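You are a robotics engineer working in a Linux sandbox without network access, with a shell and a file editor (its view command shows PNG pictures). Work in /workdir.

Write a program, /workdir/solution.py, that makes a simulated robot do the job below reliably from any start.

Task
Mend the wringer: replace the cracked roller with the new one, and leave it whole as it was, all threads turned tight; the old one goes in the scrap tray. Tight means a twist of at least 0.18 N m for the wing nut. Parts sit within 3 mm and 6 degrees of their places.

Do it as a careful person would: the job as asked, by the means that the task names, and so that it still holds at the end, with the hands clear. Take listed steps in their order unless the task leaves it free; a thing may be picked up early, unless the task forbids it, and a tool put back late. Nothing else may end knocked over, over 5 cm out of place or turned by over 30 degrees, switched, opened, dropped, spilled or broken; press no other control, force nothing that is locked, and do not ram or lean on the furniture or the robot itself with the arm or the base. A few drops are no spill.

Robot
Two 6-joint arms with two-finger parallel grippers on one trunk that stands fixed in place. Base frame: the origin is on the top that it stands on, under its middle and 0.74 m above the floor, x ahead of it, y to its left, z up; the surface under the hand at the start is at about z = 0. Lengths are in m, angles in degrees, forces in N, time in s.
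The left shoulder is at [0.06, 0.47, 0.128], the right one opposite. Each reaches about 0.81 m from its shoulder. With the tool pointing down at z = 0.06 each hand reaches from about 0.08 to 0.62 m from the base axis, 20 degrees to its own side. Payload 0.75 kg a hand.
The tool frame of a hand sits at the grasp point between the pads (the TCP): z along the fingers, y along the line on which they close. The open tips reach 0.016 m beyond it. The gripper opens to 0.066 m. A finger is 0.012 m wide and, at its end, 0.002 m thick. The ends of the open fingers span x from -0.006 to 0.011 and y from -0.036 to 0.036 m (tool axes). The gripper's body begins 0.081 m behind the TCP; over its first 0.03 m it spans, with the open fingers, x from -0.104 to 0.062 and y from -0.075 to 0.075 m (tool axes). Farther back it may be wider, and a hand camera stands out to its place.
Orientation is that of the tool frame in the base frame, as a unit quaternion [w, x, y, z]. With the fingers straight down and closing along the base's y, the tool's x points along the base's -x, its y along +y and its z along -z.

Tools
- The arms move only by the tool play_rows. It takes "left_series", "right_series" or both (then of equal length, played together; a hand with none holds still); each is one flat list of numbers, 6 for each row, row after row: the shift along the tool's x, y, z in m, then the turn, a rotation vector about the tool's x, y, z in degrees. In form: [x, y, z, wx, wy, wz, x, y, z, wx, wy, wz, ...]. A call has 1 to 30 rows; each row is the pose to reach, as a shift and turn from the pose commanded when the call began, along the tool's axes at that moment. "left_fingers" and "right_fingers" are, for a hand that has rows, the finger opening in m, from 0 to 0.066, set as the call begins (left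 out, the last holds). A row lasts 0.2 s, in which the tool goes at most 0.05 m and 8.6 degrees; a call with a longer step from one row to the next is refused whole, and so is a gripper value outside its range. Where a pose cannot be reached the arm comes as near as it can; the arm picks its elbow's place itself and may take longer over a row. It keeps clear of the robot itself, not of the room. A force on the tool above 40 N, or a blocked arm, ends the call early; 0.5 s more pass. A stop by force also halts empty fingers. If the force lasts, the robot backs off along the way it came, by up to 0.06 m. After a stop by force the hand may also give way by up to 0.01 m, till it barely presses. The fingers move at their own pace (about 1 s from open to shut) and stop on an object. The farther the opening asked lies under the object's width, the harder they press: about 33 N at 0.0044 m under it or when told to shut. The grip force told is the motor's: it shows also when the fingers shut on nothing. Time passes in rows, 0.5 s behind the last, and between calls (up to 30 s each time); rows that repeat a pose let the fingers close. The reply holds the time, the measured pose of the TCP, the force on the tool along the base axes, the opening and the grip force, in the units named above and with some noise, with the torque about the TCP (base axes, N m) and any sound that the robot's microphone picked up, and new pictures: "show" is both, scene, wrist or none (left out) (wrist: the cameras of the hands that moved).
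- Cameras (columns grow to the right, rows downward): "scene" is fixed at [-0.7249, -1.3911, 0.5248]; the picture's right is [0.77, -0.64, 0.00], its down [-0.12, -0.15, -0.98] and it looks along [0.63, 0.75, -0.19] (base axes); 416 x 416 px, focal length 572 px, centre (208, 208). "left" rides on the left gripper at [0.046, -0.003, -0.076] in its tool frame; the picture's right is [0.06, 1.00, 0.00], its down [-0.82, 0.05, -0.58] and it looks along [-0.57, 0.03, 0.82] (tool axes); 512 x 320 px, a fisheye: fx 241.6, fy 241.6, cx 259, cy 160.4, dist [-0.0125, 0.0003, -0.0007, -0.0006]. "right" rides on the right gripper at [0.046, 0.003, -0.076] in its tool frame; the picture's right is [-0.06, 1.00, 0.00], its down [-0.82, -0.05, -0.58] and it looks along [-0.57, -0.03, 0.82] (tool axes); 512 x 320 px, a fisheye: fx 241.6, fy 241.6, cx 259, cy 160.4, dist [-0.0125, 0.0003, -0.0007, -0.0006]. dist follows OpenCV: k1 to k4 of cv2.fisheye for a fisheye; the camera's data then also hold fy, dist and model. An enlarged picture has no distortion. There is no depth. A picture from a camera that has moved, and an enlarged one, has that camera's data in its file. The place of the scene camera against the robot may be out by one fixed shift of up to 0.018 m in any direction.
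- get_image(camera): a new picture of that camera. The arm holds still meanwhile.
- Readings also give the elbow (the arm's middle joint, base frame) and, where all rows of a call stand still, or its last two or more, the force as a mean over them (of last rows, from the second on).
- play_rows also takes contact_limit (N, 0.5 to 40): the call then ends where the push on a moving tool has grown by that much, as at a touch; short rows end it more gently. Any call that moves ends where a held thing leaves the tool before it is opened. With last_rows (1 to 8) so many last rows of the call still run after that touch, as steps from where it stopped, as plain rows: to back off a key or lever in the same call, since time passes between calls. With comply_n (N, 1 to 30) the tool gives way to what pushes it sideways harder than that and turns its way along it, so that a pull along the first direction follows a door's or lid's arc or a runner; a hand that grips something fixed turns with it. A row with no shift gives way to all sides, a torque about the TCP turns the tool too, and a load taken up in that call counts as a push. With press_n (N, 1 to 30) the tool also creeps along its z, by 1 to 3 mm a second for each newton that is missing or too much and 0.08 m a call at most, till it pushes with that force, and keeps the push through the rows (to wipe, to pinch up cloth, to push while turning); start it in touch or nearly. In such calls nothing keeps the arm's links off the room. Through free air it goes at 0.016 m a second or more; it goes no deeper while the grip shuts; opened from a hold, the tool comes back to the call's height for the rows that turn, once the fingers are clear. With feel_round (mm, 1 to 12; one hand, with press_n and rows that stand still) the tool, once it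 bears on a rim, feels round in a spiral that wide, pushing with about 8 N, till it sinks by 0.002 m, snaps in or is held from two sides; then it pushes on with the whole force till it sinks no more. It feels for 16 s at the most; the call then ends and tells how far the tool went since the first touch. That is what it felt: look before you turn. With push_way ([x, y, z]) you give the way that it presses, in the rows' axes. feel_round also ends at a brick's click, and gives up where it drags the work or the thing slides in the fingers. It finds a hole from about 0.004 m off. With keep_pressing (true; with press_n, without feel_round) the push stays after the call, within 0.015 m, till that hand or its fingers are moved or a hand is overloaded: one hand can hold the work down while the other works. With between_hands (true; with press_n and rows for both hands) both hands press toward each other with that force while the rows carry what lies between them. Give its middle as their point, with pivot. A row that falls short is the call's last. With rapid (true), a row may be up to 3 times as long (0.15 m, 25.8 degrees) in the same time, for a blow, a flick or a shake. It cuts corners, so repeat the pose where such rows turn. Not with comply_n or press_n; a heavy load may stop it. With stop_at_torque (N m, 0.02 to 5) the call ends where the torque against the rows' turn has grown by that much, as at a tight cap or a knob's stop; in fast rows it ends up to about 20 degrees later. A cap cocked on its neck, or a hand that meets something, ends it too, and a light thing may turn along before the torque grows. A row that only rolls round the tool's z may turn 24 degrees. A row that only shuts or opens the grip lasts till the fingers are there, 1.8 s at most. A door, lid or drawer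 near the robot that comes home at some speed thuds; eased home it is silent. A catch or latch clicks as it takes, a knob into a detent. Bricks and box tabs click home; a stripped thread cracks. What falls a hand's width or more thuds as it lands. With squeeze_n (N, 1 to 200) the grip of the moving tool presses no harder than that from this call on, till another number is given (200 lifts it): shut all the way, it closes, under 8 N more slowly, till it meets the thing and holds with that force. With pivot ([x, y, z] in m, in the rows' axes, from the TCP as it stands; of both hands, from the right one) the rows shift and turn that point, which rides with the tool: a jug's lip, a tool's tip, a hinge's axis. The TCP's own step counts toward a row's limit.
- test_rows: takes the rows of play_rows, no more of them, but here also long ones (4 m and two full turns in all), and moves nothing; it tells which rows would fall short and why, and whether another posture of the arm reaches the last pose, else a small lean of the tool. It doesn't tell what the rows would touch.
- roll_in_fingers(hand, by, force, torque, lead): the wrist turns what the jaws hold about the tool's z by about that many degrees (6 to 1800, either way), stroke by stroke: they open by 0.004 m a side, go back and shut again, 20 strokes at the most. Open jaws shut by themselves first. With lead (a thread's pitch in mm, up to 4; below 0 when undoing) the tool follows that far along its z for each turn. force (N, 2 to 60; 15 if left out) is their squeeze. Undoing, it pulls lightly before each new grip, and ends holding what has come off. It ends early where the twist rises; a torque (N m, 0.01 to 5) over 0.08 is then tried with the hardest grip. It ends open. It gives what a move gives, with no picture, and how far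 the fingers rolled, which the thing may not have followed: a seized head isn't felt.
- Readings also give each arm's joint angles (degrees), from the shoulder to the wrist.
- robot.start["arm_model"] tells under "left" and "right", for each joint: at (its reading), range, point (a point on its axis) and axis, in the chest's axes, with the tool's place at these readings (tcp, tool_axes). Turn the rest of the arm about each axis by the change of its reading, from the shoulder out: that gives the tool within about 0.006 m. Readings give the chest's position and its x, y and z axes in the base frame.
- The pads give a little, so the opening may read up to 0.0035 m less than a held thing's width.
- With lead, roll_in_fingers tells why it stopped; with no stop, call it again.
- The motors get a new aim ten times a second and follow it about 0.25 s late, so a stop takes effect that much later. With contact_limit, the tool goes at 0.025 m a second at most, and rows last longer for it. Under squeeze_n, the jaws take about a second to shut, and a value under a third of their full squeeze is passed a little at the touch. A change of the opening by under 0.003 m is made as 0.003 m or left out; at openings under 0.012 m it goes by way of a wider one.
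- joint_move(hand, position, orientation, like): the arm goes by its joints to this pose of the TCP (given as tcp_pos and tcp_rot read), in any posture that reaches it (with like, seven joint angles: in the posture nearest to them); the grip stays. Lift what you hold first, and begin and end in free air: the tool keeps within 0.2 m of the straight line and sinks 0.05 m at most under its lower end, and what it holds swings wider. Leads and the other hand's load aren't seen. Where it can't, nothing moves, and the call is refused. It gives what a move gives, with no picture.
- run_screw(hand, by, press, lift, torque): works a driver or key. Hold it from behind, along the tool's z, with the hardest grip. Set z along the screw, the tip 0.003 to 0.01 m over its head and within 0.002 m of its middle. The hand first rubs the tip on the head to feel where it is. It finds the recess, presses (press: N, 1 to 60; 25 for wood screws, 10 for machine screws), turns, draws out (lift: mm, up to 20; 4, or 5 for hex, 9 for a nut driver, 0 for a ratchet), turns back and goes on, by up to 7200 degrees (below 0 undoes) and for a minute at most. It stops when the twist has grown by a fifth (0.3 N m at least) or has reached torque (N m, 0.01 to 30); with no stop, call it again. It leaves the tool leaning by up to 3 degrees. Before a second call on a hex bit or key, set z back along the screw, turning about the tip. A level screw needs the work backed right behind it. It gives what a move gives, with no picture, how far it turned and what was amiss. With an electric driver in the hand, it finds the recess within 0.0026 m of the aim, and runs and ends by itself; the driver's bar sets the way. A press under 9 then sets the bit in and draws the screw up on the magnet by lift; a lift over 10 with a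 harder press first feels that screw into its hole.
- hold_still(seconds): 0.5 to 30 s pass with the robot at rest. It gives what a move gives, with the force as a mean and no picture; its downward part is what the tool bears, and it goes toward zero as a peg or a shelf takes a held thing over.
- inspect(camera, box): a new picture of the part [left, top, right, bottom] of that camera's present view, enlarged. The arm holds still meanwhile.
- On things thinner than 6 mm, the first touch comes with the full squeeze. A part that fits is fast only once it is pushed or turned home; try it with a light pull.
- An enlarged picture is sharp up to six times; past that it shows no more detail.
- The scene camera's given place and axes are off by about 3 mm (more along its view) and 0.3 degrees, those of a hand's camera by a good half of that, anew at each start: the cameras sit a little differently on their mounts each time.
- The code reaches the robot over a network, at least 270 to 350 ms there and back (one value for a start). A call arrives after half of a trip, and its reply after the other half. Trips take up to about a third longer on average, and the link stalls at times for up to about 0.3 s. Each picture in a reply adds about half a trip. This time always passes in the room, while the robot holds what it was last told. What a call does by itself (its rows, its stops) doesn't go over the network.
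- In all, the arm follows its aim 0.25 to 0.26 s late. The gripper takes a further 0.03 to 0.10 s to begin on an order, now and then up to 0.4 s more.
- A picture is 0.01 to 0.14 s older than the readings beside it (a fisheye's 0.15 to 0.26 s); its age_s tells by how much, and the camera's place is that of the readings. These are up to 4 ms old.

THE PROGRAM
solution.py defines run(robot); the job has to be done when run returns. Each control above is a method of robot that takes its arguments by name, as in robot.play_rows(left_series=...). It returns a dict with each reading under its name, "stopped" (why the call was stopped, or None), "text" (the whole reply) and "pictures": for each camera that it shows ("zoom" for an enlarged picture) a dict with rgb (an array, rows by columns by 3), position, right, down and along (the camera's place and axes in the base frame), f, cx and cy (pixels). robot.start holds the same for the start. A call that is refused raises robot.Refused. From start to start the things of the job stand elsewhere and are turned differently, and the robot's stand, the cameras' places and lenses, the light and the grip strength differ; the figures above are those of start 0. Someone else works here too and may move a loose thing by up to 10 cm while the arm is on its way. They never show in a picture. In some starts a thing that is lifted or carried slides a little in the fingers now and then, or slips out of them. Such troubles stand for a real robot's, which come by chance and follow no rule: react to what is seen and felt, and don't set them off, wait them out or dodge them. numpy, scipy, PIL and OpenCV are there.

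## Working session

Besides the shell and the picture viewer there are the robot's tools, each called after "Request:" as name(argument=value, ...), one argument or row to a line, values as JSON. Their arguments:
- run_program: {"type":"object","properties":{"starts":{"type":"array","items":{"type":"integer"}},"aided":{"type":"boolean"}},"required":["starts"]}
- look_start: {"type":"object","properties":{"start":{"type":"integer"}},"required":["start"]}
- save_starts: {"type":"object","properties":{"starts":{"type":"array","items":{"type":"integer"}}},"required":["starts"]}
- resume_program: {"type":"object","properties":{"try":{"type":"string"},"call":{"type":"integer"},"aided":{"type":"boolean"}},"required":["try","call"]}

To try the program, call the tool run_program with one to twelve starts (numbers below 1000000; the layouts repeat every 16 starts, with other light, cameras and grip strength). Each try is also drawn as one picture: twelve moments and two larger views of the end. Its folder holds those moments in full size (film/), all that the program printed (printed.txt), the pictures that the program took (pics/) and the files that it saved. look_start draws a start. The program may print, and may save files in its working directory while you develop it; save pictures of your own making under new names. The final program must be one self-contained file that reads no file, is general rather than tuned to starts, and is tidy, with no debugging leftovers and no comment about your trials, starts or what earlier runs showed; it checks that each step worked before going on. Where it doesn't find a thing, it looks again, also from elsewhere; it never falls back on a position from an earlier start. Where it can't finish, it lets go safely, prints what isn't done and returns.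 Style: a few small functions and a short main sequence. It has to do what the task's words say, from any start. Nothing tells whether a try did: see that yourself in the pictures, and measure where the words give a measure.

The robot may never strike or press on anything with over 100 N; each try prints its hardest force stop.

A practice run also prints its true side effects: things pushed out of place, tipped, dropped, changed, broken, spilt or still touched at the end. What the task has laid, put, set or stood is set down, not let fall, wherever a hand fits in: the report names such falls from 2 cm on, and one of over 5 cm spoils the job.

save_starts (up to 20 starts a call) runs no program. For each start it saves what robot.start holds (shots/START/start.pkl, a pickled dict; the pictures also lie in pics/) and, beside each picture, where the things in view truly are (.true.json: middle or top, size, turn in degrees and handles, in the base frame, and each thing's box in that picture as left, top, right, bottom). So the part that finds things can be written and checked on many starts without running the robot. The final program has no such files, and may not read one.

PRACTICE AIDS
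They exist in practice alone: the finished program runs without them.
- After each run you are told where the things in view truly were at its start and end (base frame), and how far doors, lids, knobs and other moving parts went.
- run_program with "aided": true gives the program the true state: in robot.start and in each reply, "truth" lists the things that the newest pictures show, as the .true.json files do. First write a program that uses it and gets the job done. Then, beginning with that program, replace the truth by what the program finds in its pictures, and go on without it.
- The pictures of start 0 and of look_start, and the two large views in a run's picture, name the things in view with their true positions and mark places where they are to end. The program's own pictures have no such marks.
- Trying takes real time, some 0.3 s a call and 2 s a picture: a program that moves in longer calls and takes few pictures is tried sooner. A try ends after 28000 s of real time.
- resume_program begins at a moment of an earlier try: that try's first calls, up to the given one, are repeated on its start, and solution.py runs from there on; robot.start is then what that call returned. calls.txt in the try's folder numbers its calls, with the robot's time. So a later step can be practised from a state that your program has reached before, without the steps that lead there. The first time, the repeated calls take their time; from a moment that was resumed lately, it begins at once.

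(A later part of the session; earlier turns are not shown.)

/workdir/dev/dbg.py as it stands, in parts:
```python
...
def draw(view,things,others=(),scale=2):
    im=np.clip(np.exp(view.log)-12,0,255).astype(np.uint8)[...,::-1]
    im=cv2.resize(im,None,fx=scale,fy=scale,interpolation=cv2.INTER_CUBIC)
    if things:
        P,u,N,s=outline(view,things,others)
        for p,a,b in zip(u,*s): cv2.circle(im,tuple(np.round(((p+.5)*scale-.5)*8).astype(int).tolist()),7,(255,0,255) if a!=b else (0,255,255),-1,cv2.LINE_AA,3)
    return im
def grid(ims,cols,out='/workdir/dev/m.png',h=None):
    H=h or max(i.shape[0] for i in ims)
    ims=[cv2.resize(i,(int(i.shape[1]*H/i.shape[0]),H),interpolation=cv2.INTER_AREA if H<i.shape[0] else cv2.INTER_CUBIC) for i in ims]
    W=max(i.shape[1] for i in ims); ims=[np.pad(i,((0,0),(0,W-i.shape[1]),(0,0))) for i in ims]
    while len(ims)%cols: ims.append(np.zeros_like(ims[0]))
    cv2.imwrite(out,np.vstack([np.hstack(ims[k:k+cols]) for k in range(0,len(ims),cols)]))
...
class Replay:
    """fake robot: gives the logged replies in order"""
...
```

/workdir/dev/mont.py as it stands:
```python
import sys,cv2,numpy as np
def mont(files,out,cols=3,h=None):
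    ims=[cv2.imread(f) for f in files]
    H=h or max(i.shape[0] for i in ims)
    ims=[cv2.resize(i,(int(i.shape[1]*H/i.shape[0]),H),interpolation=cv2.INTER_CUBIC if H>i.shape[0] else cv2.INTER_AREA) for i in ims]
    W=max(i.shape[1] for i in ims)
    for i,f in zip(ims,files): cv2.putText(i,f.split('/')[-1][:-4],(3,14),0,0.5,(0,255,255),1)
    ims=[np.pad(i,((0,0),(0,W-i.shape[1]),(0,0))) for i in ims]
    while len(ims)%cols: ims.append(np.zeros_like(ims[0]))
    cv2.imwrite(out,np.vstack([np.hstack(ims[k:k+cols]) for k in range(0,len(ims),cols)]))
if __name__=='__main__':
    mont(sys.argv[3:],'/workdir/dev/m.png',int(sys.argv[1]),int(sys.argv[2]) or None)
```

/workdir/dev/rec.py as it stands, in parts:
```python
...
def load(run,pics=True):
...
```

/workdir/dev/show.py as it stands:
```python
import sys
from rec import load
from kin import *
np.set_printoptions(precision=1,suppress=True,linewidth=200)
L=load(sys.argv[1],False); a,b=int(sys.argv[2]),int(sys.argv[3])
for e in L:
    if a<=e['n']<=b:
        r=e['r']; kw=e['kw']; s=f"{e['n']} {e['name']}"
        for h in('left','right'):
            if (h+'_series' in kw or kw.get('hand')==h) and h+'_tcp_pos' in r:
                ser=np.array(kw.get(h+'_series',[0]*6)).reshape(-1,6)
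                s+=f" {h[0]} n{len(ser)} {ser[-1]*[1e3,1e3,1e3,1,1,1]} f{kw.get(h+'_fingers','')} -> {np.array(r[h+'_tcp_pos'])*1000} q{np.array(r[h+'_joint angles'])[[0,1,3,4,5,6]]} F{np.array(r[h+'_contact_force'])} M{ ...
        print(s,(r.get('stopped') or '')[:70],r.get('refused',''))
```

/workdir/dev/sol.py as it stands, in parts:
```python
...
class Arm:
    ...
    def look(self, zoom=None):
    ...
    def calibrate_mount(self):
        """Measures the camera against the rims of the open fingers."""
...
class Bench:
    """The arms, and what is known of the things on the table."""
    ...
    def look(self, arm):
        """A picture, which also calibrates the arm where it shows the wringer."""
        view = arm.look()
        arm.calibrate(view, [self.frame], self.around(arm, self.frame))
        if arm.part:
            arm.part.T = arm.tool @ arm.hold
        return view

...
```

View /workdir/runs/020_start23/film.png

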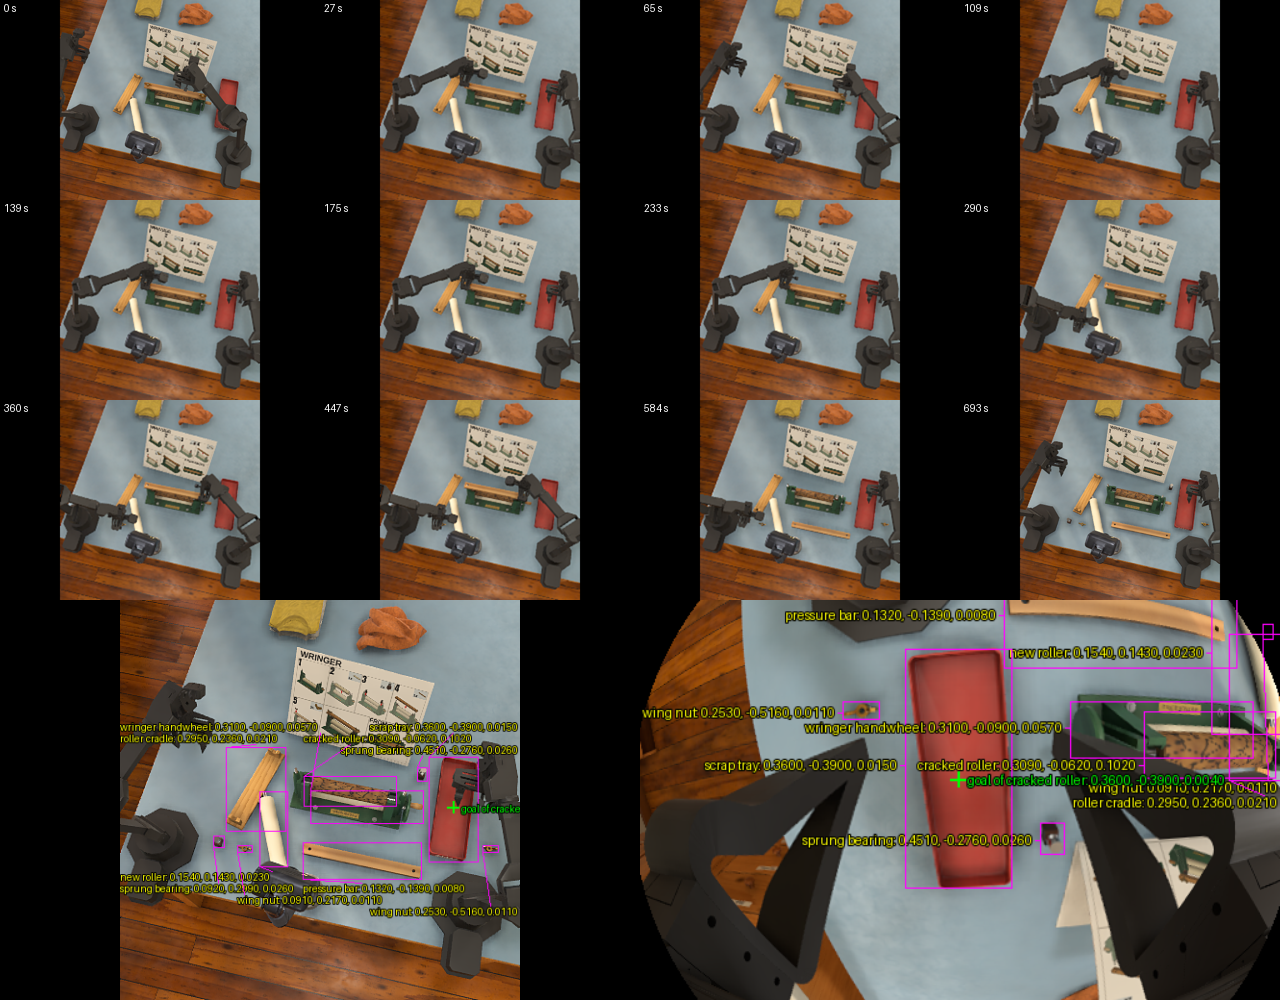

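```bash
cd /workdir; grep -B12 "STOP" runs/020_start30/detail.txt | cut -c1-170; tail -n 12 runs/020_start30/detail.txt | cut -c1-150; cd dev; python3 show.py 020_start30 144 153 | cut -c1-250; python3 - <<E
from rec import load
for run,n in (('020_start30',151),('020_start23',344)):
  for e in load(run,False):
    if e['n']==n: print(e['r']['text'][:900])
E
```

```text
  take left wing nut 179.8 176 [-0.46  1.28 -2.28] 16.8
   stroke 180 [-0.1  -0.12 -0.11] [0.9 0.9 0.6]
   pull 9 0.2 [ -0.4   3.3 -12.8]
   cal left [-0.01 -0.01 -0.34 -0.05 -0.02  0.03] 0.88 394
   fit left wing nut [-0.14 -0.38 -0.02 -0.01 -0.01  0.79] 0.66 113
  take left wing nut 180.5 -4 [ 0.36 -1.2   2.45] 16.7
   stroke 180 [ 0.07 -0.08 -0.07] [-0.5  2.6  4. ]
   pull 9 4.8 [-1.7  2.2 -2.8]
   pull 15 11.0 [-2.6  3.1 -4. ]
   cal left [ 0.32 -0.28 -0.57 -0.03  0.09 -0.06] 0.65 72
   fit left wing nut [-0.07 -0.47 -0.38  0.39  0.4   0.19] 0.55 274
   travel left 14 [[0.0, 161.0, 223.0], [-120.0, 357.0, 195.0]]
   STOP stopped in row 6 (left hand): the held thing left the tool; the commanded pose is now the measured one
  File "/workdir/dev/dbg.py", line 58, in drive
    print('##',k,name); action(b,*args); k+=1; checkpoint(robot,str(k),b)
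                        ~~~~~~^^^^^^^^^
  File "/workdir/dev/sol.py", line 1186, in unscrew
    return bring(bench, nut, parking(bench, nut), release) if lift_off(bench, arm) else None
           ~~~~~^^^^^^^^^^^^^^^^^^^^^^^^^^^^^^^^^^^^^^^^^^
  File "/workdir/dev/sol.py", line 1110, in bring
    find_again(bench, part)
    ~~~~~~~~~~^^^^^^^^^^^^^
  File "/workdir/dev/sol.py", line 980, in find_again
    raise Trouble(f'the {part.name} is nowhere to be seen')
sol.Trouble: the left wing nut is nowhere to be seen
144 play_rows l n8 [   0.   -0.    0.   -0.    0. -180.] f -> [312.7 153.8 202.8] q[ 52.2   9.9  82.2  -1.6  89.4 137.5] F[-0.5  2.6  4. ] M[0.07, -0.08, -0.07] w0.0167 t296.2  
145 play_rows l n2 [-0.2 -0.1 -9.  -0.   0.   0. ] f -> [312.8 152.4 207.6] q[ 52.2   9.9  81.3  -1.4  90.  137.8] F[-1.7  2.2 -2.8] M[0.0, -0.07, -0.01] w0.0167 t297.5  
146 play_rows l n2 [-0.2 -0.1 -6.   0.   0.  -0. ] f -> [313.3 152.  213.8] q[ 52.2   9.9  80.1  -1.4  91.1 137.8] F[-2.6  3.1 -4. ] M[-0.02, -0.09, -0.02] w0.0167 t298.8  
147 play_rows l n6 [-2.8 -0.6 -8.8 -0.3 -0.3 -0.1] f -> [312.4 152.8 222.9] q[ 52.2   9.9  78.4  -1.4  93.1 137.8] F[ 1.2 -0.9 -0.4] M[-0.03, -0.04, 0.0] w0.0167 t300.9  
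148 get_image  
149 inspect  
150 play_rows l n30 [-184.9  134.7  114.8    0.1    1.2  176.9] f -> [194.1 349.2 118.2] q[ 43.  -30.8 139.9  -1.   71.  -47.8] F[ 0.6 -0.3  3. ] M[0.01, 0.1, 0.06] w0.0167 t309.8  
151 play_rows l n7 [-4.8  0.6 77.2 -0.4 -0.5  0.7] f -> [193.5 347.5  36.3] q[ 43.1 -19.8 150.2  -0.7  50.  -47.5] F[0.6 1.3 2.6] M[0.09, 0.0, -0.02] w0.0 t311.6 stopped in row 6 (left hand): the held thing left the tool; the comman 
152 hold_still  
153 play_rows l n16 [-168.7  105.8 -262.9    8.3   10.2  -90.5] f0.066 -> [296.  172.7 294.5] q[ 47.7  12.8  61.3   8.2 115.6  50.5] F[ 0.9 -1.   1.4] M[0.05, -0.01, 0.03] w0.066 t317.8  
clock: 311.6
left_tcp_pos: [0.1935, 0.3475, 0.0363]
left_tcp_rot: [-0.004, 0.714, 0.7, 0.004]
left_contact_force: [0.6, 1.3, 2.6]
left_wrist_torque: [0.09, 0.0, -0.02]
left_grip_width: 0.0
left_grasp_force: 25.1
left_joint angles: [43.1, -19.8, 0.0, 150.2, -0.7, 50.0, -47.5]
left_elbow: [0.0271, 0.5007, 0.4301]
right_tcp_pos: [0.2669, -0.3822, 0.2971]
right_tcp_rot: [-0.089, -0.011, 0.996, -0.004]
right_contact_force: [-0.3, -0.9, -0.5]
right_wrist_torque: [0.0, 0.0, -0.02]
right_grip_width: 0.066
right_grasp_force: 0.1
right_joint angles: [20.3, -17.8, 0.0, 96.0, 3.3, 111.6, 19.9]
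right_elbow: [0.0269, -0.482, 0.4319]
left joints allow a turn about the tool's z of: [120.0, -220.0]
chest position: [0.0001, 0.0, 0.1281]
chest axes: [[1.0, 0.0, 0.0], [0.0, 1.0, 0.0], [0.0, 0.0, 1.0]]
stopped in row 6 (left hand): the held thing left the tool; the commanded pose is now the measured one
clock: 668.3
left_tcp_pos: [0.2614, 0.3709, 0.3049]
left_tcp_rot: [-0.101, -0.005, 0.994, -0.029]
left_contact_force: [-0.1, -0.2, -0.8]
left_wrist_torque: [0.02, -0.05, -0.01]
left_grip_width: 0.066
left_grasp_force: 0.0
left_joint angles: [19.9, -17.8, 0.0, 94.7, 7.6, 112.8, 22.7]
left_elbow: [0.0268, 0.4819, 0.4319]
right_tcp_pos: [0.3088, -0.0583, 0.1429]
right_tcp_rot: [0.002, 0.731, -0.683, 0.001]
right_contact_force: [1.9, 2.8, 1.5]
right_wrist_torque: [0.01, 0.06, -0.01]
right_grip_width: 0.0
right_grasp_force: 22.9
right_joint angles: [58.9, 25.7, 0.0, 70.0, -0.1, 84.7, -35.0]
right_elbow: [0.155, -0.3131, 0.372]
right joints allow a turn about the tool's z of: [210.0, -140.0]
chest position: [0.0001, -0.0001, 0.128]
chest axes: [[1.0, 0.0, 0.0], [0.0, 1.0, 0.0], [0.0, 0.0, 1.0]]
stopped in row 6 (right hand): the held thing left the tool; the commanded pose is now the measured 
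```

```bash
cd /workdir; sed -n 33,62p runs/020_start27/detail.txt | cut -c1-170; cd dev; python3 show.py 020_start27 42 56 | cut -c1-250; ls ../runs/020_start27 | head -20
```

```text
   travel left 14 [[-51.0, 496.0, 305.0], [0.0, 159.0, 222.0]]
   cal left [ 1.32  0.66  0.22 -0.07  0.22 -0.1 ] 0.83 415
   fit left wing nut [ 0.56  0.31 -0.02  0.    0.01 -0.13] 0.67 82
  take left wing nut 173.0 0 [ 0.52  0.38 -0.61] 33.5
   cal left [-0.47 -0.07  0.23  0.14 -0.09 -0.05] 0.83 406
   fit left wing nut [ 0.47  0.39 -0.05 -0.   -0.01 -0.83] 0.75 116
  take left wing nut 173.0 -1 [ 0.03 -0.62 -0.77] 33.5
   cal left [-0.03  0.17  0.18  0.12  0.03  0.  ] 0.85 388
   fit left wing nut [ 0.52  0.26 -0.04 -0.    0.02 -0.55] 0.68 118
  take left wing nut 173.0 -2 [ 0.15 -0.2   0.8 ] 33.5
   cal left [ 0.25  0.13  0.01 -0.08  0.09  0.01] 0.86 397
   fit left wing nut [ 0.42  0.53 -0.02 -0.    0.01  0.71] 0.72 118
  take left wing nut 173.0 -1 [-0.41  0.25  0.26] 33.5
   cal left [ 0.27  0.19 -0.03 -0.01  0.06  0.01] 0.87 395
   fit left wing nut [ 0.53  0.44 -0.04  0.   -0.01 -0.02] 0.73 117
  take left wing nut 173.0 -1 [-0.88 -0.05  0.81] 33.5
   cal left [ 0.28  0.03 -0.12  0.01  0.1   0.01] 0.82 408
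   fit left wing nut [ 0.53  0.39 -0.03 -0.   -0.    0.74] 0.75 91
  take left wing nut 173.0 0 [ 0.26  0.49 -0.53] 33.5
   cal left [ 0.26  0.31 -0.11 -0.02  0.14 -0.  ] 0.81 407
   fit left wing nut [ 0.78  0.4  -0.04 -0.    0.01 -0.73] 0.74 116
  take left wing nut 173.0 -1 [-0.03 -0.31 -0.15] 33.5
   cal left [ 0.29  0.02  0.06  0.03  0.05 -0.04] 0.85 394
   fit left wing nut [ 0.52  0.44 -0.03 -0.01 -0.01  0.88] 0.68 95
  take left wing nut 173.0 0 [-0.33 -0.27 -0.71] 33.5
   cal left [ 0.19 -0.02  0.08  0.04  0.03  0.01] 0.81 407
   fit left wing nut [ 0.68  0.44 -0.04  0.01  0.01 -0.72] 0.68 119
  take left wing nut 173.0 -1 [-0.26 -0.8   0.52] 33.5
   cal left [ 0.28  0.17 -0.29  0.02  0.11  0.03] 0.82 407
   fit left wing nut [ 0.57  0.41 -0.02 -0.01 -0.    0.29] 0.69 119
42 get_image  
43 play_rows l n16 [ -55.1 -345.9   43.6  -11.   -12.6   90.2] f0.06 -> [317.2  52.7 214.2] q[ 60.2  30.2  49.1  -4.6 102.7 -29.8] F[-2.7  3.2 -2.8] M[-0.06, -0.06, -0.02] w0.0601 t107.5  
44 get_image  
45 play_rows l n7 [-3.6 -5.4 27.7 -0.1 -0.8  0.8] f -> [314.8  50.2 182.5] q[ 60.4  29.   57.2  -4.2  95.6 -29.5] F[ 2.4 -4.6  1.5] M[0.07, -0.03, 0.05] w0.0601 t110.6  
46 play_rows l n4 [ 0.3 -0.9 -2.3 -0.1 -0.2  0.2] f -> [313.9  50.3 184.7] q[ 60.6  28.6  57.4  -4.4  95.4 -29.7] F[ 3.6 -8.1  1.9] M[0.11, 0.01, 0.05] w0.0601 t112.2  
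47 play_rows l n4 [ 0.1 -0.3 -0.6  0.  -0.  -0. ] f -> [313.6  50.9 185.7] q[ 60.6  28.5  57.4  -4.4  95.6 -29.7] F[ 2.2 -3.6  1. ] M[0.04, 0.11, -0.03] w0.0601 t113.8  
48 play_rows l n1 [ 0.  0.  0. -0.  0.  0.] f0.0 -> [315.3  51.3 185.1] q[ 60.5  28.5  57.5  -4.5  95.3 -29.7] F[ 0.5  1.9 -0.2] M[-0.13, -0.16, 0.01] w0.0335 t115.2  
49 play_rows l n1 [0. 0. 0. 0. 0. 0.] f0.06 -> [314.3  52.  185.3] q[ 60.5  28.5  57.5  -4.5  95.6 -29.7] F[ 1.  -1.  -1.4] M[-0.09, -0.02, -0.03] w0.0597 t117.0  
50 play_rows l n3 [  0.3   0.5 -10.   -0.    0.    0.1] f -> [313.7  52.7 196.2] q[ 60.5  28.5  55.3  -4.5  97.8 -29.7] F[-3.   3.9 -3.2] M[0.0, -0.04, 0.05] w0.0597 t118.4  
51 get_image  
52 play_rows l n5 [-0.5 -0.5  9.9  0.  -0.1  0.7] f -> [313.7  49.3 187.4] q[ 60.7  28.5  57.1  -4.4  95.4 -30.5] F[ 3.3 -6.4  1.5] M[0.06, -0.02, 0.01] w0.0597 t121.1  
53 play_rows l n4 [ 0.4 -0.1  0.4  0.1  0.1 -0. ] f -> [313.3  49.9 185.5] q[ 60.7  28.4  57.6  -4.4  95.2 -30.5] F[ 2.5 -5.6  0.6] M[0.0, -0.04, 0.01] w0.0597 t122.7  
54 play_rows l n1 [0. 0. 0. 0. 0. 0.] f0.0 -> [315.2  51.2 185.5] q[ 60.4  28.4  57.6  -4.4  95.3 -30.5] F[ 1.3 -2.6 -0.3] M[-0.09, -0.07, -0.01] w0.0335 t124.8  
55 play_rows l n1 [ 0.  0.  0. -0. -0.  0.] f0.06 -> [314.5  52.5 185.6] q[ 60.4  28.4  57.6  -4.4  95.6 -30.5] F[ 0.6 -0.8 -0.5] M[-0.07, -0.02, -0.01] w0.0597 t126.2  
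56 play_rows l n3 [  0.3   0.5 -10.    0.    0.    0.1] f -> [314.   53.  195.5] q[ 60.4  28.4  55.6  -4.4  97.6 -30.6] F[-1.7  3.6 -2.3] M[-0.06, -0.04, 0.03] w0.0597 t127.6  
calls.txt
ck_1.pkl
detail.txt
film
film.png
log.pkl
pics
printed.txt
solution.py
summary.txt
```

```bash
cd /workdir/dev; cat > t15.py <<'E'
from dbg import *
import sys
ims=[]
for s in sys.argv[1:]:
    rp=Replay('/workdir/runs/020_start'+s); b=Bench(rp)
    for a in b.arms:
        k=rp.k; a.calibrate_mount(); rp.k=k; v=a.look()
        print(s,a.name,a.errors[6:9],np.sqrt(np.diag(a.doubt))[6:9])
        if s in('27','28'): ims.append(draw(v,v.own,[],1.5) if 0 else None); 
        if s in('27','28'):
            own=v.own; v.own=[]; ims[-1]=draw(v,own,[],1.5)
grid(ims,2)
E
rm -f m.png; python3 t15.py 16 18 19 20 22 23 25 26 27 28 30 31
```

```text
16 left [-2.15 -1.    0.35] [0.32 0.31 0.5 ]
16 right [-0.36  0.34  2.18] [0.32 0.31 0.51]
18 left [-0.93 -0.59 -2.5 ] [0.37 0.34 0.7 ]
18 right [ 0.51  2.04 -3.83] [0.33 0.32 0.57]
19 left [-0.73 -0.05  1.59] [0.35 0.33 0.64]
19 right [ 0.43  0.05 -0.8 ] [0.33 0.32 0.55]
20 left [-1.8  -0.33 -0.92] [0.32 0.31 0.54]
20 right [-2.14 -0.46 -0.71] [0.32 0.31 0.52]
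22 left [-0.79  1.97 -1.55] [0.36 0.34 0.67]
22 right [ 0.01  1.32 -0.63] [0.33 0.32 0.55]
23 left [-2.01  1.85  2.36] [0.33 0.32 0.53]
23 right [-0.93  1.51 -2.01] [0.33 0.32 0.57]
25 left [-0.59 -0.08  0.1 ] [0.34 0.32 0.59]
25 right [ 1.02 -1.77 -1.86] [0.33 0.31 0.53]
26 left [ 0.2   0.12 -2.09] [0.32 0.31 0.52]
26 right [-0.9   0.47  1.14] [0.32 0.31 0.53]
27 left [-4.36 -0.88  7.01] [0.32 0.31 0.51]
27 right [-2.52  0.12  2.63] [0.32 0.31 0.5 ]
28 left [-1.85  2.24  1.24] [0.33 0.32 0.53]
28 right [-0.8   0.56 -0.46] [0.32 0.31 0.53]
30 left [-0.77 -1.56 -2.5 ] [0.32 0.31 0.52]
30 right [ 0.99 -0.56  0.17] [0.33 0.32 0.54]
31 left [ 2.34 -0.   -3.25] [0.33 0.31 0.53]
31 right [ 2.98  1.36 -0.87] [0.33 0.31 0.52]
```

View /workdir/dev/m.png

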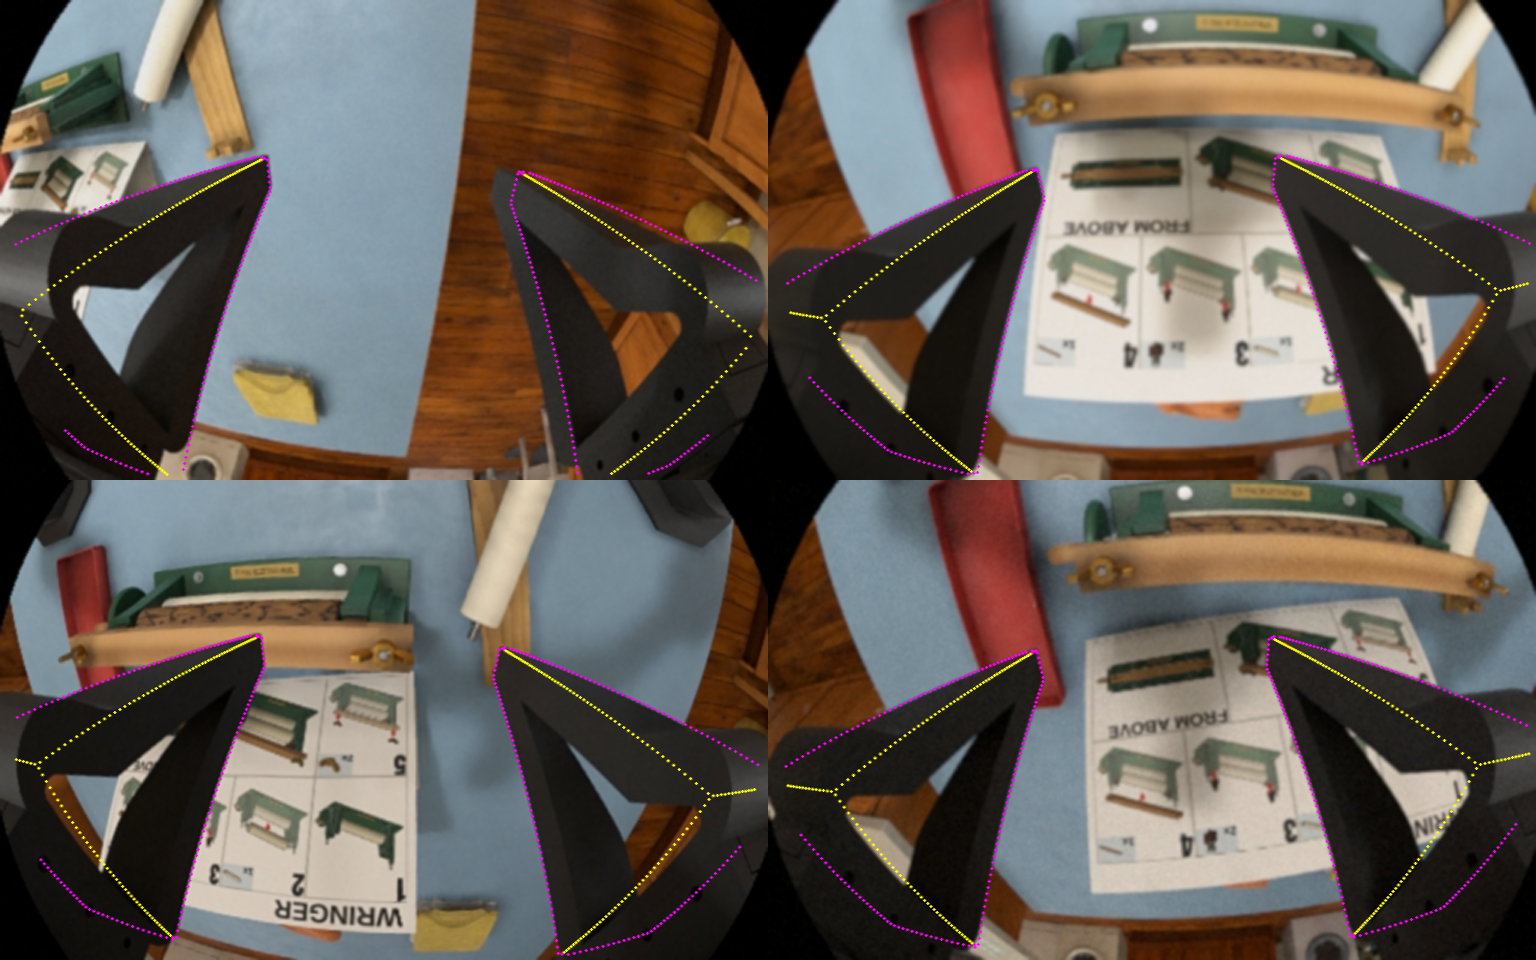

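```bash
cd /workdir; for s in 16 25 31; do echo "== $s"; grep -v "^ *cal\|^  File\|^    [a-z~^]\|Trace" runs/020_start$s/detail.txt | tail -n 42 | head -n 22 | cut -c1-150; done; cd dev; rm -f m.png; R=../runs/020_start; ls ${R}25/fit_03[89]* ${R}31/fit_04[45]*; python3 mont.py 3 400 ${R}16/fit_0335.jpg ${R}16/fit_0338.jpg ${R}25/fit_0395.jpg ${R}25/fit_0398.jpg ${R}31/fit_0456.jpg ${R}31/fit_0459.jpg
```

```text
== 16
   fit left bearing [-0.4  -0.98 -0.07 -0.79  0.32  0.01] 0.63 317
   travel left 14 [[0.0, 129.0, 255.0], [-180.0, 197.0, 255.0]]
   fit left bearing [-0.49  0.08 -0.7  -0.14  0.21  0.22] 0.47 318
   lower 0.0 [ 1.42 -0.09  2.52] [ 0.5  0.9 -0.6]
   lower -3.0 [ 1.44 -1.12  2.83] [-0.5  1.5 -0.5]
   lower -5.0 [ 1.3  -1.33  4.83] [ 0.1 -0.3  4.5]
  set down left bearing [ 1.32 -1.7  -0.19 -0.45 -0.02  0.09]
   fit left bearing [-0.23  0.7  -0.16 -0.02  0.01  3.57] 0.82 90
== checkpoint 5 at call 321
## 5 taking out the right bearing
  plan right bearing right shift 2 lean 0 [0. 0. 0.]
   travel left 14 [[-178.0, 195.0, 90.0], [-47.0, 435.0, 300.0]]
   travel right 14 [[-51.0, -316.0, 300.0], [0.0, -129.0, 196.0]]
   shut right bearing [ 0.07  0.32  0.05 -0.04 -0.16 -0.32] 16.5 [1.3 1.4 0.2]
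   fit right bearing [-0.41  1.39 -0.07  1.36  0.53 -0.03] 0.62 310
   travel right 14 [[1.0, -128.0, 255.0], [40.0, -437.0, 255.0]]
   fit right bearing [ 0.09  1.5  -0.23  1.39 -0.45 -0.  ] 0.30 304
the right bearing cannot be made out in the hand
!! at call 335
   fit right bearing [ 0.1   1.41 -0.1   1.31 -0.41  0.02] 0.28 298
the right bearing cannot be made out in the hand
!! at call 338
== 25
   lower 15.0 [0.52 1.41 0.93] [ 0.7  1.  -4.3]
   lower 7.5 [ 0.76  0.66 -0.6 ] [ 0.9  1.3 -5.8]
   lower 0.0 [0.43 0.71 1.83] [ 1.1  0.6 -5. ]
   lower -3.0 [0.56 1.29 4.06] [-0.4  0.1 -3. ]
   lower -5.0 [0.51 1.28 6.  ] [-0.7  0.3 -0.5]
  set down new roller [ 0.5   1.31  1.27  0.65 -0.25  0.04]
   fit new roller [-0.27  0.87 -0.11 -0.32 -0.    0.09] 0.89 54
== checkpoint 8 at call 378
## 8 putting in the left bearing
  plan left bearing left shift -2 lean -0 [-1. -0. -0.]
   travel right 14 [[1.0, -31.0, 180.0], [-55.0, -320.0, 300.0]]
   travel left 14 [[-15.0, 217.0, 235.0], [-159.0, 316.0, 92.0]]
   fit left bearing [-0.17  0.43  0.23 -0.    0.    0.19] 0.74 89
   shut left bearing [-0.33  0.35 -0.22  0.13  0.12 -0.34] 16.8 [-0.7  0.7 -1. ]
   fit left bearing [ 0.58 -0.68  0.04  0.15 -0.11 -0.03] 0.59 315
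   travel left 14 [[-159.0, 317.0, 255.0], [-0.0, 131.0, 255.0]]
   fit left bearing [-0.31  0.17 -0.19 -0.09  0.08  0.05] 0.43 314
the left bearing cannot be made out in the hand
!! at call 392
   fit left bearing [-0.22 -0.39  0.76 -1.07  0.08  0.07] 0.42 317
the left bearing cannot be made out in the hand
!! at call 395
== 31
  set down left bearing [ 0.31 -0.54 -0.1  -0.39 -0.13 -0.04]
== checkpoint 9 at call 425
## 9 putting in the right bearing
  plan right bearing right shift 2 lean 0 [ 1. -0. -1.]
   travel left 14 [[1.0, 127.0, 195.0], [4.0, 289.0, 300.0]]
   travel right 14 [[5.0, -471.0, 305.0], [-179.0, -237.0, 93.0]]
   fit right bearing [-0.07  0.66 -0.49  0.01  0.01 -0.11] 0.79 89
   shut right bearing [-0.55 -0.22  0.24  0.03 -0.23  0.06] 16.5 [-0.3 -0.4  0.9]
   fit right bearing [ 0.29  0.41  0.11 -0.39 -0.84  0.13] 0.59 305
   travel right 14 [[-179.0, -236.0, 255.0], [0.0, -131.0, 255.0]]
   fit right bearing [0.13 0.27 0.1  0.52 0.24 0.15] 0.60 305
   fit right bearing [-0.33  0.09  0.18  0.05 -0.01 -0.02] 0.58 299
   lower 22.9 [-0.48 -1.16  1.23] [-0.1  0.5 -1. ]
   lower 15.2 [0.16 1.66 6.22] [1.  3.2 4. ]
   lower 7.6 [-0.58  4.68 11.97] [0.1 0.2 2.5]
  set down right bearing [-0.03  5.4  19.58  2.16 -0.64  0.15]
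  off by [-0.03  5.4  19.58  2.16 -0.64  0.15]
the right bearing did not go home
!! at call 453
   fit right bearing [-0.65 -4.26  2.66 -4.57  1.    0.03] 0.34 313
the right bearing cannot be made out in the hand
!! at call 456
../runs/020_start25/fit_0381.jpg
../runs/020_start25/fit_0388.jpg
../runs/020_start25/fit_0392.jpg
../runs/020_start25/fit_0395.jpg
../runs/020_start25/fit_0398.jpg
../runs/020_start31/fit_0441.jpg
../runs/020_start31/fit_0446.jpg
../runs/020_start31/fit_0456.jpg
../runs/020_start31/fit_0459.jpg
```

```bash
cd /workdir/dev; rm -f m.png; R=../runs/020_start; python3 - <<E
from dbg import *
F=['16/fit_0331','16/fit_0335','25/fit_0388','25/fit_0392','31/fit_0446','31/fit_0456']
grid([cv2.imread('$R'+f+'.jpg') for f in F],3,h=480)
E
```

```text
(no output)
```

View /workdir/dev/m.png

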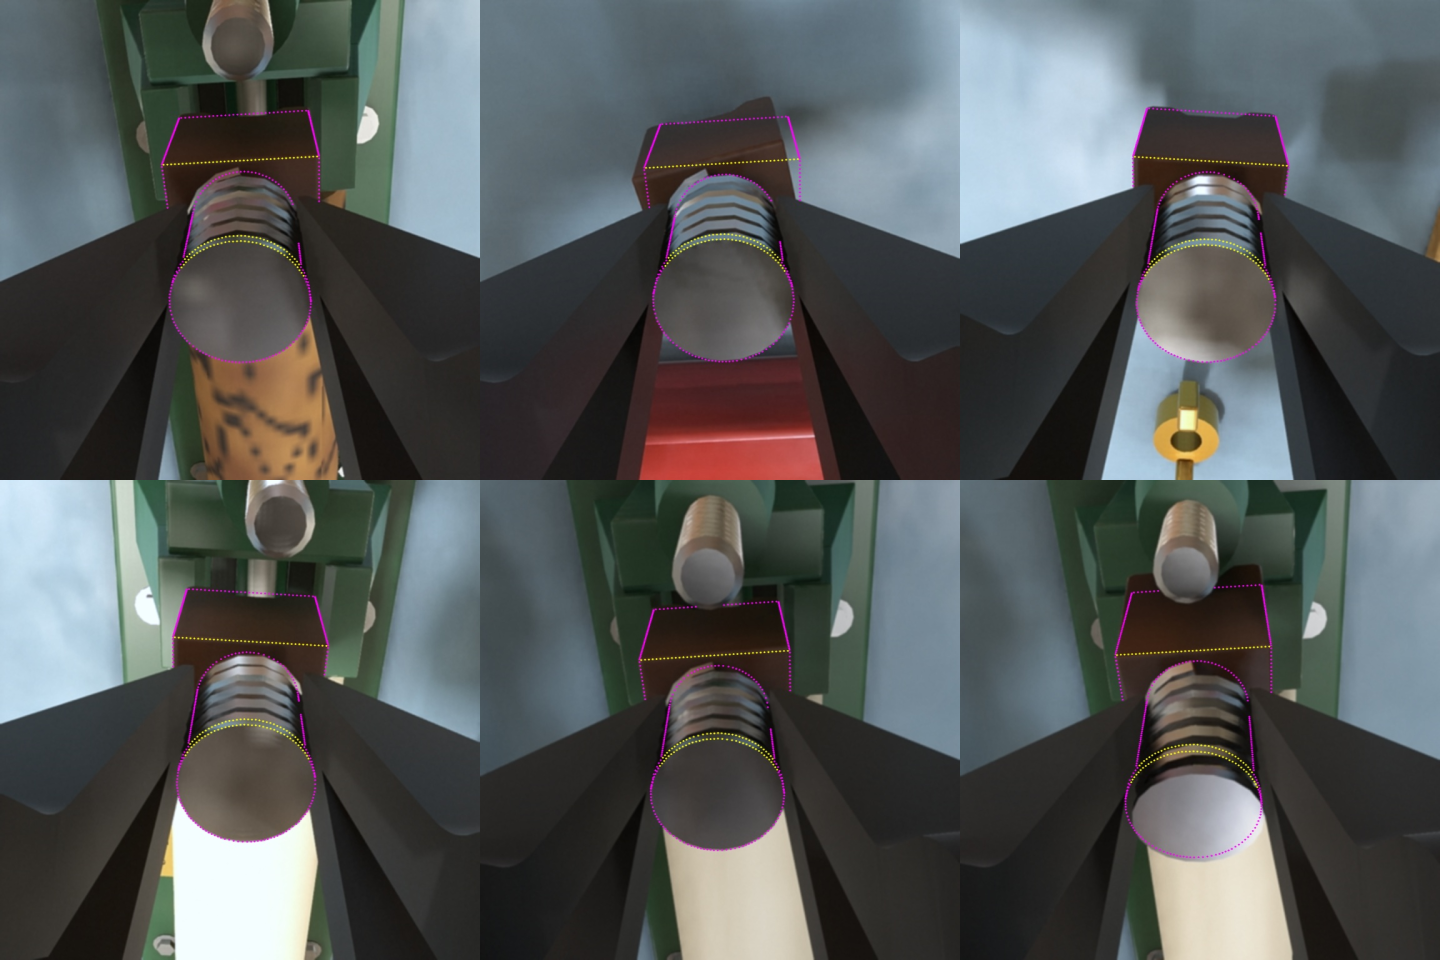

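```bash
cd /workdir; for r in 019_start1 019_start5 019_start11 019_start14 020_start31; do echo "== $r"; awk '/^## (8|9|10|11|12) /{p=1} p' runs/$r/detail.txt | grep "^##\|lower\|set down\|off by" | sed 's/  */ /g' | cut -c1-75 | tr '\n' '|' | sed 's/|##/\n##/g; s/lower //g'; echo; done; cd dev; python3 show.py 020_start31 442 453 | cut -c1-200
```

```text
== 019_start1
## 8 putting in the left bearing| 26.5 [0.4 0.24 0.17] [-0.4 0.8 -1.5]| 23.5 [1. 0.15 0.67] [-1.4 0.8 -0.4]| 20.5 [-0.51 0.37 0.59] [-2. 4.3 -2.9]| 17.5 [ 0.6 -0.52 2.19] [ 1. -0.9 0.2]| 14.5 [ 0.1 -1.1 2.89] [ 0.9 -1.4 0.3]| 11.5 [ 0.2 -1.29 4.1 ] [ 1.1 -3.7 5.5]| set down left bearing 15.602839703437553 [ 0.43 -1.47 15.58 -0.21 -0.27 -0| off by [ 0.43 -1.47 15.58 -0.21 -0.27 -0.06]| 26.5 [-0.21 -0.59 0.84] [ 0.8 -0.4 -0.4]| 23.5 [-0.51 0.02 0.15] [-3.1 3.1 -2.7]| 20.5 [-0.42 -0.47 -0.35] [ 0.4 0.3 -0.9]| 17.5 [ 0.48 -0.76 -1.15] [-0.4 1.1 -3.1]| 14.5 [ 0.68 -0.76 0.95] [ 1.4 -1.2 0.4]| 11.5 [ 0.48 -0.75 0.46] [ 0.8 -1.6 0.8]| 8.5 [ 0.58 -1.05 2.47] [ 1.9 -3.3 2.3]| 5.5 [ 0.57 -0.63 -0.42] [ 4.1 -3.8 -1. ]| 2.5 [ 0.17 -0.63 0.18] [ 3.8 -4.4 0.7]| 1.0 [ 0.27 -0.02 -0.41] [ 3.3 -3.8 -0.2]| -0.5 [ 0.27 -0.02 1.09] [ 2.4 -2.4 0. ]| -2.0 [0.16 0.08 1.49] [-0.6 0.6 -0.4]| -3.5 [0.17 0.28 2.89] [-0.5 2. -2.3]| -5.0 [0.17 0.18 4.4 ] [-2.6 2.8 -1.3]| -6.5 [ 0.37 -0.73 5.8 ] [-0.2 -0.9 3.3]| set down left bearing -0.6964765724304414 [ 0.73 -1.19 -0.73 -0.56 -0.43 0
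## 9 putting in the right bearing| 26.5 [ 0.14 0.26 -0.48] [ 0.1 1.5 -0.3]| 23.5 [-1.07 -0.56 -0.37] [-1.4 -1.5 -2.1]| 20.5 [-0.08 0.63 0.24] [-0.9 -0.7 -1.1]| 17.5 [-0.29 0.82 2.04] [0.5 1.4 0.6]| 14.5 [-0.21 0.6 -0.35] [ 0.8 1.6 -0.7]| 11.5 [-0.32 0.78 0.36] [-0.8 -1.3 -2.6]| 8.5 [-0.13 0.77 0.17] [-0.4 -1.5 -2.2]| 5.5 [-0.24 0.46 0.79] [0.3 0.6 0. ]| 2.5 [-0.26 0.53 -0.11] [-1.4 -0.1 -3. ]| 1.0 [-0.27 0.73 -0.11] [-0.1 -1.1 -1.8]| -0.5 [-0.27 0.72 0.9 ] [ 0.1 -0.1 -0.7]| -2.0 [-0.07 0.42 2.3 ] [-1.3 0.5 4.1]| -3.5 [-0.08 0.31 3.71] [-0.1 0.5 6.3]| set down right bearing 0.21225966936432883 [ 0.13 0.59 0.18 0.34 -0.26 0. 
## 10 putting in the pressure bar| 30.5 [ 0.09 0.64 -1.68] [2.7 4.3 0.5]| 27.5 [ 0.08 1.02 -1.08] [3.7 7.1 2. ]| 24.5 [-0.12 0.51 -0.97] [3.5 6.3 0.5]| 21.5 [ 0.17 0.39 -1.87] [ 4.3 6. -0.4]| 18.5 [ 0.27 0.39 -1.07] [ 0.6 0.9 -1.1]| 15.5 [0.57 0.18 1.63] [2.6 3.8 0.7]| 12.5 [ 0.36 0.26 -0.87] [4.6 5.2 1.2]| 9.5 [ 0.96 0.15 -1.16] [4.2 6.3 1.8]| 6.5 [ 0.85 0.33 -1.36] [3.7 6.1 0. ]| 3.5 [ 0.74 0.12 -1.76] [ 3. 5.2 -1. ]| 2.0 [ 0.74 0.12 -0.26] [ 1.2 0.9 -1.8]| 0.5 [ 0.64 0.21 -0.16] [4.2 4.8 1.1]| -1.0 [ 0.84 0.21 -0.66] [4.2 7.5 2. ]| -2.5 [0.74 0.01 0.64] [4. 7.2 3.9]| -4.0 [0.74 0.01 2.15] [ 1.4 2.4 -0.3]| -5.5 [0.74 0.21 3.65] [1.7 2.2 3.2]| -7.0 [0.64 0.11 5.26] [-0.5 -0.2 1.2]| -8.5 [0.64 0.1 6.76] [-0.9 -3.1 0.8]| set down pressure bar -1.7366411243265247 [ 0.73 0.23 -1.8 0.62 -0.43 0.04
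## 11 screwing on the left wing nut| 6.8 [ 0.9 -0.67 1.04] [-0.9 0.4 -0.9]| 3.8 [ 0.99 -1.06 1.14] [ 0.5 -1.1 0.3]| 2.3 [-0.01 -0.14 0.54] [-0.9 0.4 -0.1]| 0.8 [ 0.08 0.57 -0.26] [ 0.8 -1.1 -1.5]| -0.7 [0.28 0.27 1.14] [ 0.6 -0.8 0.4]| -2.2 [-0.02 0.48 1.74] [ 1.3 -0.9 -0.3]| -3.7 [-0.02 0.48 3.25] [ 3.4 -3.8 5.1]| set down left wing nut -0.4525584270518266 [ 0.07 0.43 -0.47 -0.15 -0.27 -
## 12 screwing on the right wing nut| 6.8 [-0.45 -0.28 -0.07] [ 0. 0.1 -0.3]| 3.8 [0.15 0.93 1.82] [ 1.1 -0.2 2. ]| 2.3 [0.34 1.03 3.31] [2.1 1.5 4.3]| set down right wing nut 5.610069526789232 [ 0.49 1.15 5.62 0.38 -0.45 0.06| off by [ 0.49 1.15 5.62 0.38 -0.45 0.06]| 6.8 [0.17 0.21 0.46] [ 0.7 0.7 -0.8]| 3.8 [0.45 0.41 1.15] [-0.8 -0.4 -0.9]| 2.3 [ 0.33 -0.2 -0.46] [ 0.7 -0.5 -3.5]| 0.8 [-0.07 -0.1 1.03] [-0.8 -1.5 -1.2]| -0.7 [0.62 0.01 2.53] [-0.1 -0.6 1.9]| set down right wing nut 1.8289054188790033 [ 0.68 0.02 1.84 0.06 -0.16 -0.|
== 019_start5
## 8 putting in the left bearing| 26.5 [ 0.21 -0.07 0.22] [ 0.9 -1.2 0. ]| 23.5 [-1.28 1.48 -1.59] [-0.3 -0.3 -1.3]| 20.5 [-0.49 0.49 -0.26] [ 1.1 -1.3 0.4]| 17.5 [-0.69 -0.08 -2.25] [ 0.2 0.7 -3.2]| 14.5 [-0.49 -0.08 0.76] [ 2.4 -1.9 0.2]| 11.5 [-0.7 0.14 0.88] [-0.8 0.8 -1.6]| 8.5 [-0.6 0.16 1.19] [-3.2 2.5 -4.4]| 5.5 [-0.8 0.19 0.6 ] [-1.4 3.1 -3.3]| 2.5 [-0.71 0.22 -0.18] [-1.4 0.1 -3.6]| 1.0 [-0.71 0.22 1.43] [-1. 1.5 -2.5]| -0.5 [-0.71 0.23 1.04] [-1.2 1.5 -1.6]| -2.0 [-0.71 0.34 1.14] [-1.2 3.3 -3.2]| -3.5 [-0.61 0.15 2.56] [ 1.1 -0.9 2. ]| -5.0 [-0.62 0.15 4.09] [-1. -0.1 1.6]| -6.5 [-0.52 0.05 5.61] [-0.3 -0.8 3.5]| set down left bearing -0.8939378215360421 [-0.36 -0.3 -0.93 -0.42 -0.19 0.
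## 9 putting in the right bearing| 26.5 [-0.49 0.48 0.29] [0.7 2. 0.2]| 23.5 [-0.08 0.06 0.97] [-0.5 -1. -0.8]| 20.5 [-0.69 0.03 1.3 ] [-1.1 -1.3 -1.2]| 17.5 [-0.48 0.41 0.7 ] [-0.9 -0.8 -2.5]| 14.5 [0.23 0.39 1.99] [-0.3 -0.7 -1.3]| 11.5 [-0.47 0.46 1.81] [-0.4 -0.4 0.1]| 8.5 [-0.37 0.43 1.62] [-0.6 0.3 0. ]| 5.5 [0.34 0.4 1.91] [-1.2 -1.7 -1.6]| 2.5 [-0.26 0.56 1.23] [-1.2 -0.8 -0.6]| 1.0 [0.24 0.45 1.92] [ 0. -0.5 0.2]| -0.5 [-0.16 0.33 1.12] [ 0.2 -0.1 -1.6]| -2.0 [0.14 0.32 2.43] [-0.6 -0.2 -0.1]| -3.5 [0.14 0.41 3.93] [0.4 0.8 3.4]| -5.0 [0.34 0.5 5.43] [1. 0.5 8.6]| set down right bearing 0.4287118769902918 [ 0.56 0.74 0.41 0.29 -0.26 0.06
## 10 putting in the pressure bar| 30.5 [-0.83 0.13 -1.72] [ 0.7 -0.3 -2.4]| 27.5 [-0.84 -0.68 -1.21] [ 1.2 2.3 -1.4]| 24.5 [-0.23 0.32 0.57] [1.8 4.7 1.1]| 21.5 [0.28 0.81 0.26] [ 2.6 3.8 -0.3]| 18.5 [0.08 0.6 0.77] [3. 4.7 0.4]| 15.5 [0.18 0.58 0.87] [3.7 6.1 0.8]| 12.5 [0.38 0.47 1.17] [ 2.4 2.7 -0.8]| 9.5 [0.18 0.66 1.97] [2.2 2.4 0.1]| 6.5 [ 0.28 0.23 -0.22] [ 2.5 2.7 -1.5]| 3.5 [0.38 0.22 0.88] [2.3 3.4 0.1]| 2.0 [0.49 0.62 1.07] [2.4 3.1 0. ]| 0.5 [0.29 0.41 1.27] [2. 3.3 0.3]| -1.0 [0.39 0.2 0.38] [ 0.4 1.6 -1.5]| -2.5 [ 0.19 -0. 1.57] [ 1.9 3.2 -0.8]| -4.0 [0.4 0.2 3.06] [-0.5 -1. -0.9]| -5.5 [0.6 0.2 4.56] [1.6 0.3 0.5]| set down pressure bar -0.9437895196086004 [ 0.66 0.29 -0.96 0.47 -0.35 -0.
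## 11 screwing on the left wing nut| 6.8 [-0.31 0.06 0.79] [ 3.3 -4.7 2.4]| 3.8 [-1.21 0.48 -0.02] [-1.2 1. -1.4]| 2.3 [-0.32 -0.52 1.2 ] [ 4. -4.5 2.6]| 0.8 [0.08 0.29 1.01] [ 0.9 -0.4 -1.4]| -0.7 [0.08 0.4 0.92] [ 2.8 -5.7 0.6]| -2.2 [0.07 0.5 2.43] [ 1.5 -1.4 -0.1]| -3.7 [0.07 0.5 3.84] [ 0.7 -0.9 -0.6]| -5.2 [0.06 0.49 5.35] [-0.7 -1. 4.1]| set down left wing nut 0.14675410847982562 [ 0.19 0.37 0.13 -0.38 -0.38 0.
## 12 screwing on the right wing nut| 6.8 [-0.37 -0.28 -0.12] [-0.9 -0.2 -1.8]| 3.8 [0.04 0.3 0.19] [ 1.5 0.1 -0.2]| 2.3 [-0.36 -0.22 -1.12] [ 1.3 -0.4 -0.4]| 0.8 [-0.36 -0.22 0.39] [ 1. -0.3 2.8]| -0.7 [-0.36 -0.23 1.89] [-0.5 -0.2 0.6]| -2.2 [-0.26 -0.23 3.29] [-3.5 -2.9 4.2]| set down right wing nut 1.0940402285016546 [-0.25 -0.22 1.09 0.02 -0.02 0.|
== 019_start11

== 019_start14

== 020_start31
## 8 putting in the left bearing| 22.9 [ 0.05 -0.06 -1.91] [ 0.4 -1.6 -0.2]| 15.2 [ 0.34 -1.3 0.12] [ 1. -2.8 -0.8]| 7.6 [ 0.22 -1.15 0.17] [ 0.7 -0.1 -0.4]| 0.0 [ 0.3 -1.21 0.36] [ 0.7 -2.6 -0.6]| -3.0 [ 0.09 -1.21 3.14] [ 0.8 -2.6 2.8]| -5.0 [ 0.18 -1.21 4.94] [-1.6 -0.8 8.3]| set down left bearing [ 0.31 -0.54 -0.1 -0.39 -0.13 -0.04]
## 9 putting in the right bearing| 22.9 [-0.48 -1.16 1.23] [-0.1 0.5 -1. ]| 15.2 [0.16 1.66 6.22] [1. 3.2 4. ]| 7.6 [-0.58 4.68 11.97] [0.1 0.2 2.5]| set down right bearing [-0.03 5.4 19.58 2.16 -0.64 0.15]| off by [-0.03 5.4 19.58 2.16 -0.64 0.15]|
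442 play_rows r n4 [ 0.8 -2.1  7.8  0.1  0.2  0.8] f -> [260.8 -32.9 180.8] q[ 66.5  24.1  65.4  -2.9  89.3 -24.1] F[0.  2.2 0.1] M[-0.11, -0.01, 0.01] w0.0165 t850.7  
443 play_rows r n4 [ 0.6 -0.2  0.9  0.   0.3 -0.1] f -> [261.1 -35.  179.9] q[ 66.5  24.1  65.5  -3.1  89.8 -24.1] F[-2.6 -5.7 -1.5] M[0.07, 0.0, -0.03] w0.0165 t852.3  
444 play_rows r n4 [-0.4 -0.2  0.3  0.  -0.1 -0.1] f -> [262.1 -32.8 178.2] q[ 66.5  24.4  65.5  -3.1  89.2 -24.4] F[1.6 3.3 0.4] M[-0.05, 0.0, -0.07] w0.0165 t854.0  
445 get_image  
446 inspect  
447 play_rows r n4 [ 0.2  0.  -0.2 -0.   0.   0. ] f -> [261.6 -33.  177.9] q[ 66.5  24.3  65.6  -3.   89.2 -24.3] F[0.6 2.3 0.4] M[0.05, 0.04, -0.05] w0.0165 t856.9  
448 play_rows r n4 [ 0.3 -0.1 -0.3  0.   0.1  0. ] f -> [261.8 -33.1 178.5] q[ 66.5  24.3  65.5  -3.   89.3 -24.3] F[1.8 4.2 1.3] M[-0.07, -0.02, -0.06] w0.0165 t858.5  
449 play_rows r n4 [ 0.3 -0.  -0.   0.   0.1  0. ] f -> [261.2 -34.1 177.7] q[ 66.5  24.2  65.9  -3.   89.2 -24.3] F[ 0.3  2.  -0.5] M[0.0, 0.0, -0.05] w0.0165 t860.1  
450 play_rows r n6 [-0.1  0.2  7.3  0.   0.  -0.1] f -> [261.  -35.1 172.4] q[ 66.5  24.2  66.9  -3.   88.4 -24.2] F[-0.1  0.5 -1. ] M[-0.04, 0.01, -0.05] w0.0165 t862.2  
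451 play_rows r n6 [ 0.   0.3  7.6 -0.   0.  -0.1] f -> [261.6 -32.3 169.8] q[ 66.5  24.1  67.5  -2.9  86.9 -24.2] F[1.  3.2 4. ] M[-0.03, 0.09, 0.02] w0.0165 t864.2  
452 play_rows r n8 [ 0.   0.3  7.6 -0.   0.  -0.1] f -> [260.8 -29.3 168. ] q[ 66.6  23.5  68.8  -2.8  84.7 -24.3] F[0.1 0.2 2.5] M[0.28, -0.07, -0.02] w0.0165 t866.8  
453 play_rows r n7 [  0.   -1.3 -29.9   0.    0.    0.2] f -> [261.9 -34.7 187.6] q[ 66.4  24.3  63.8  -3.1  91.3 -24.1] F[-2.4 -4.1 -3. ] M[0.09, -0.01, 0.05] w0.0165 t869.0  
```

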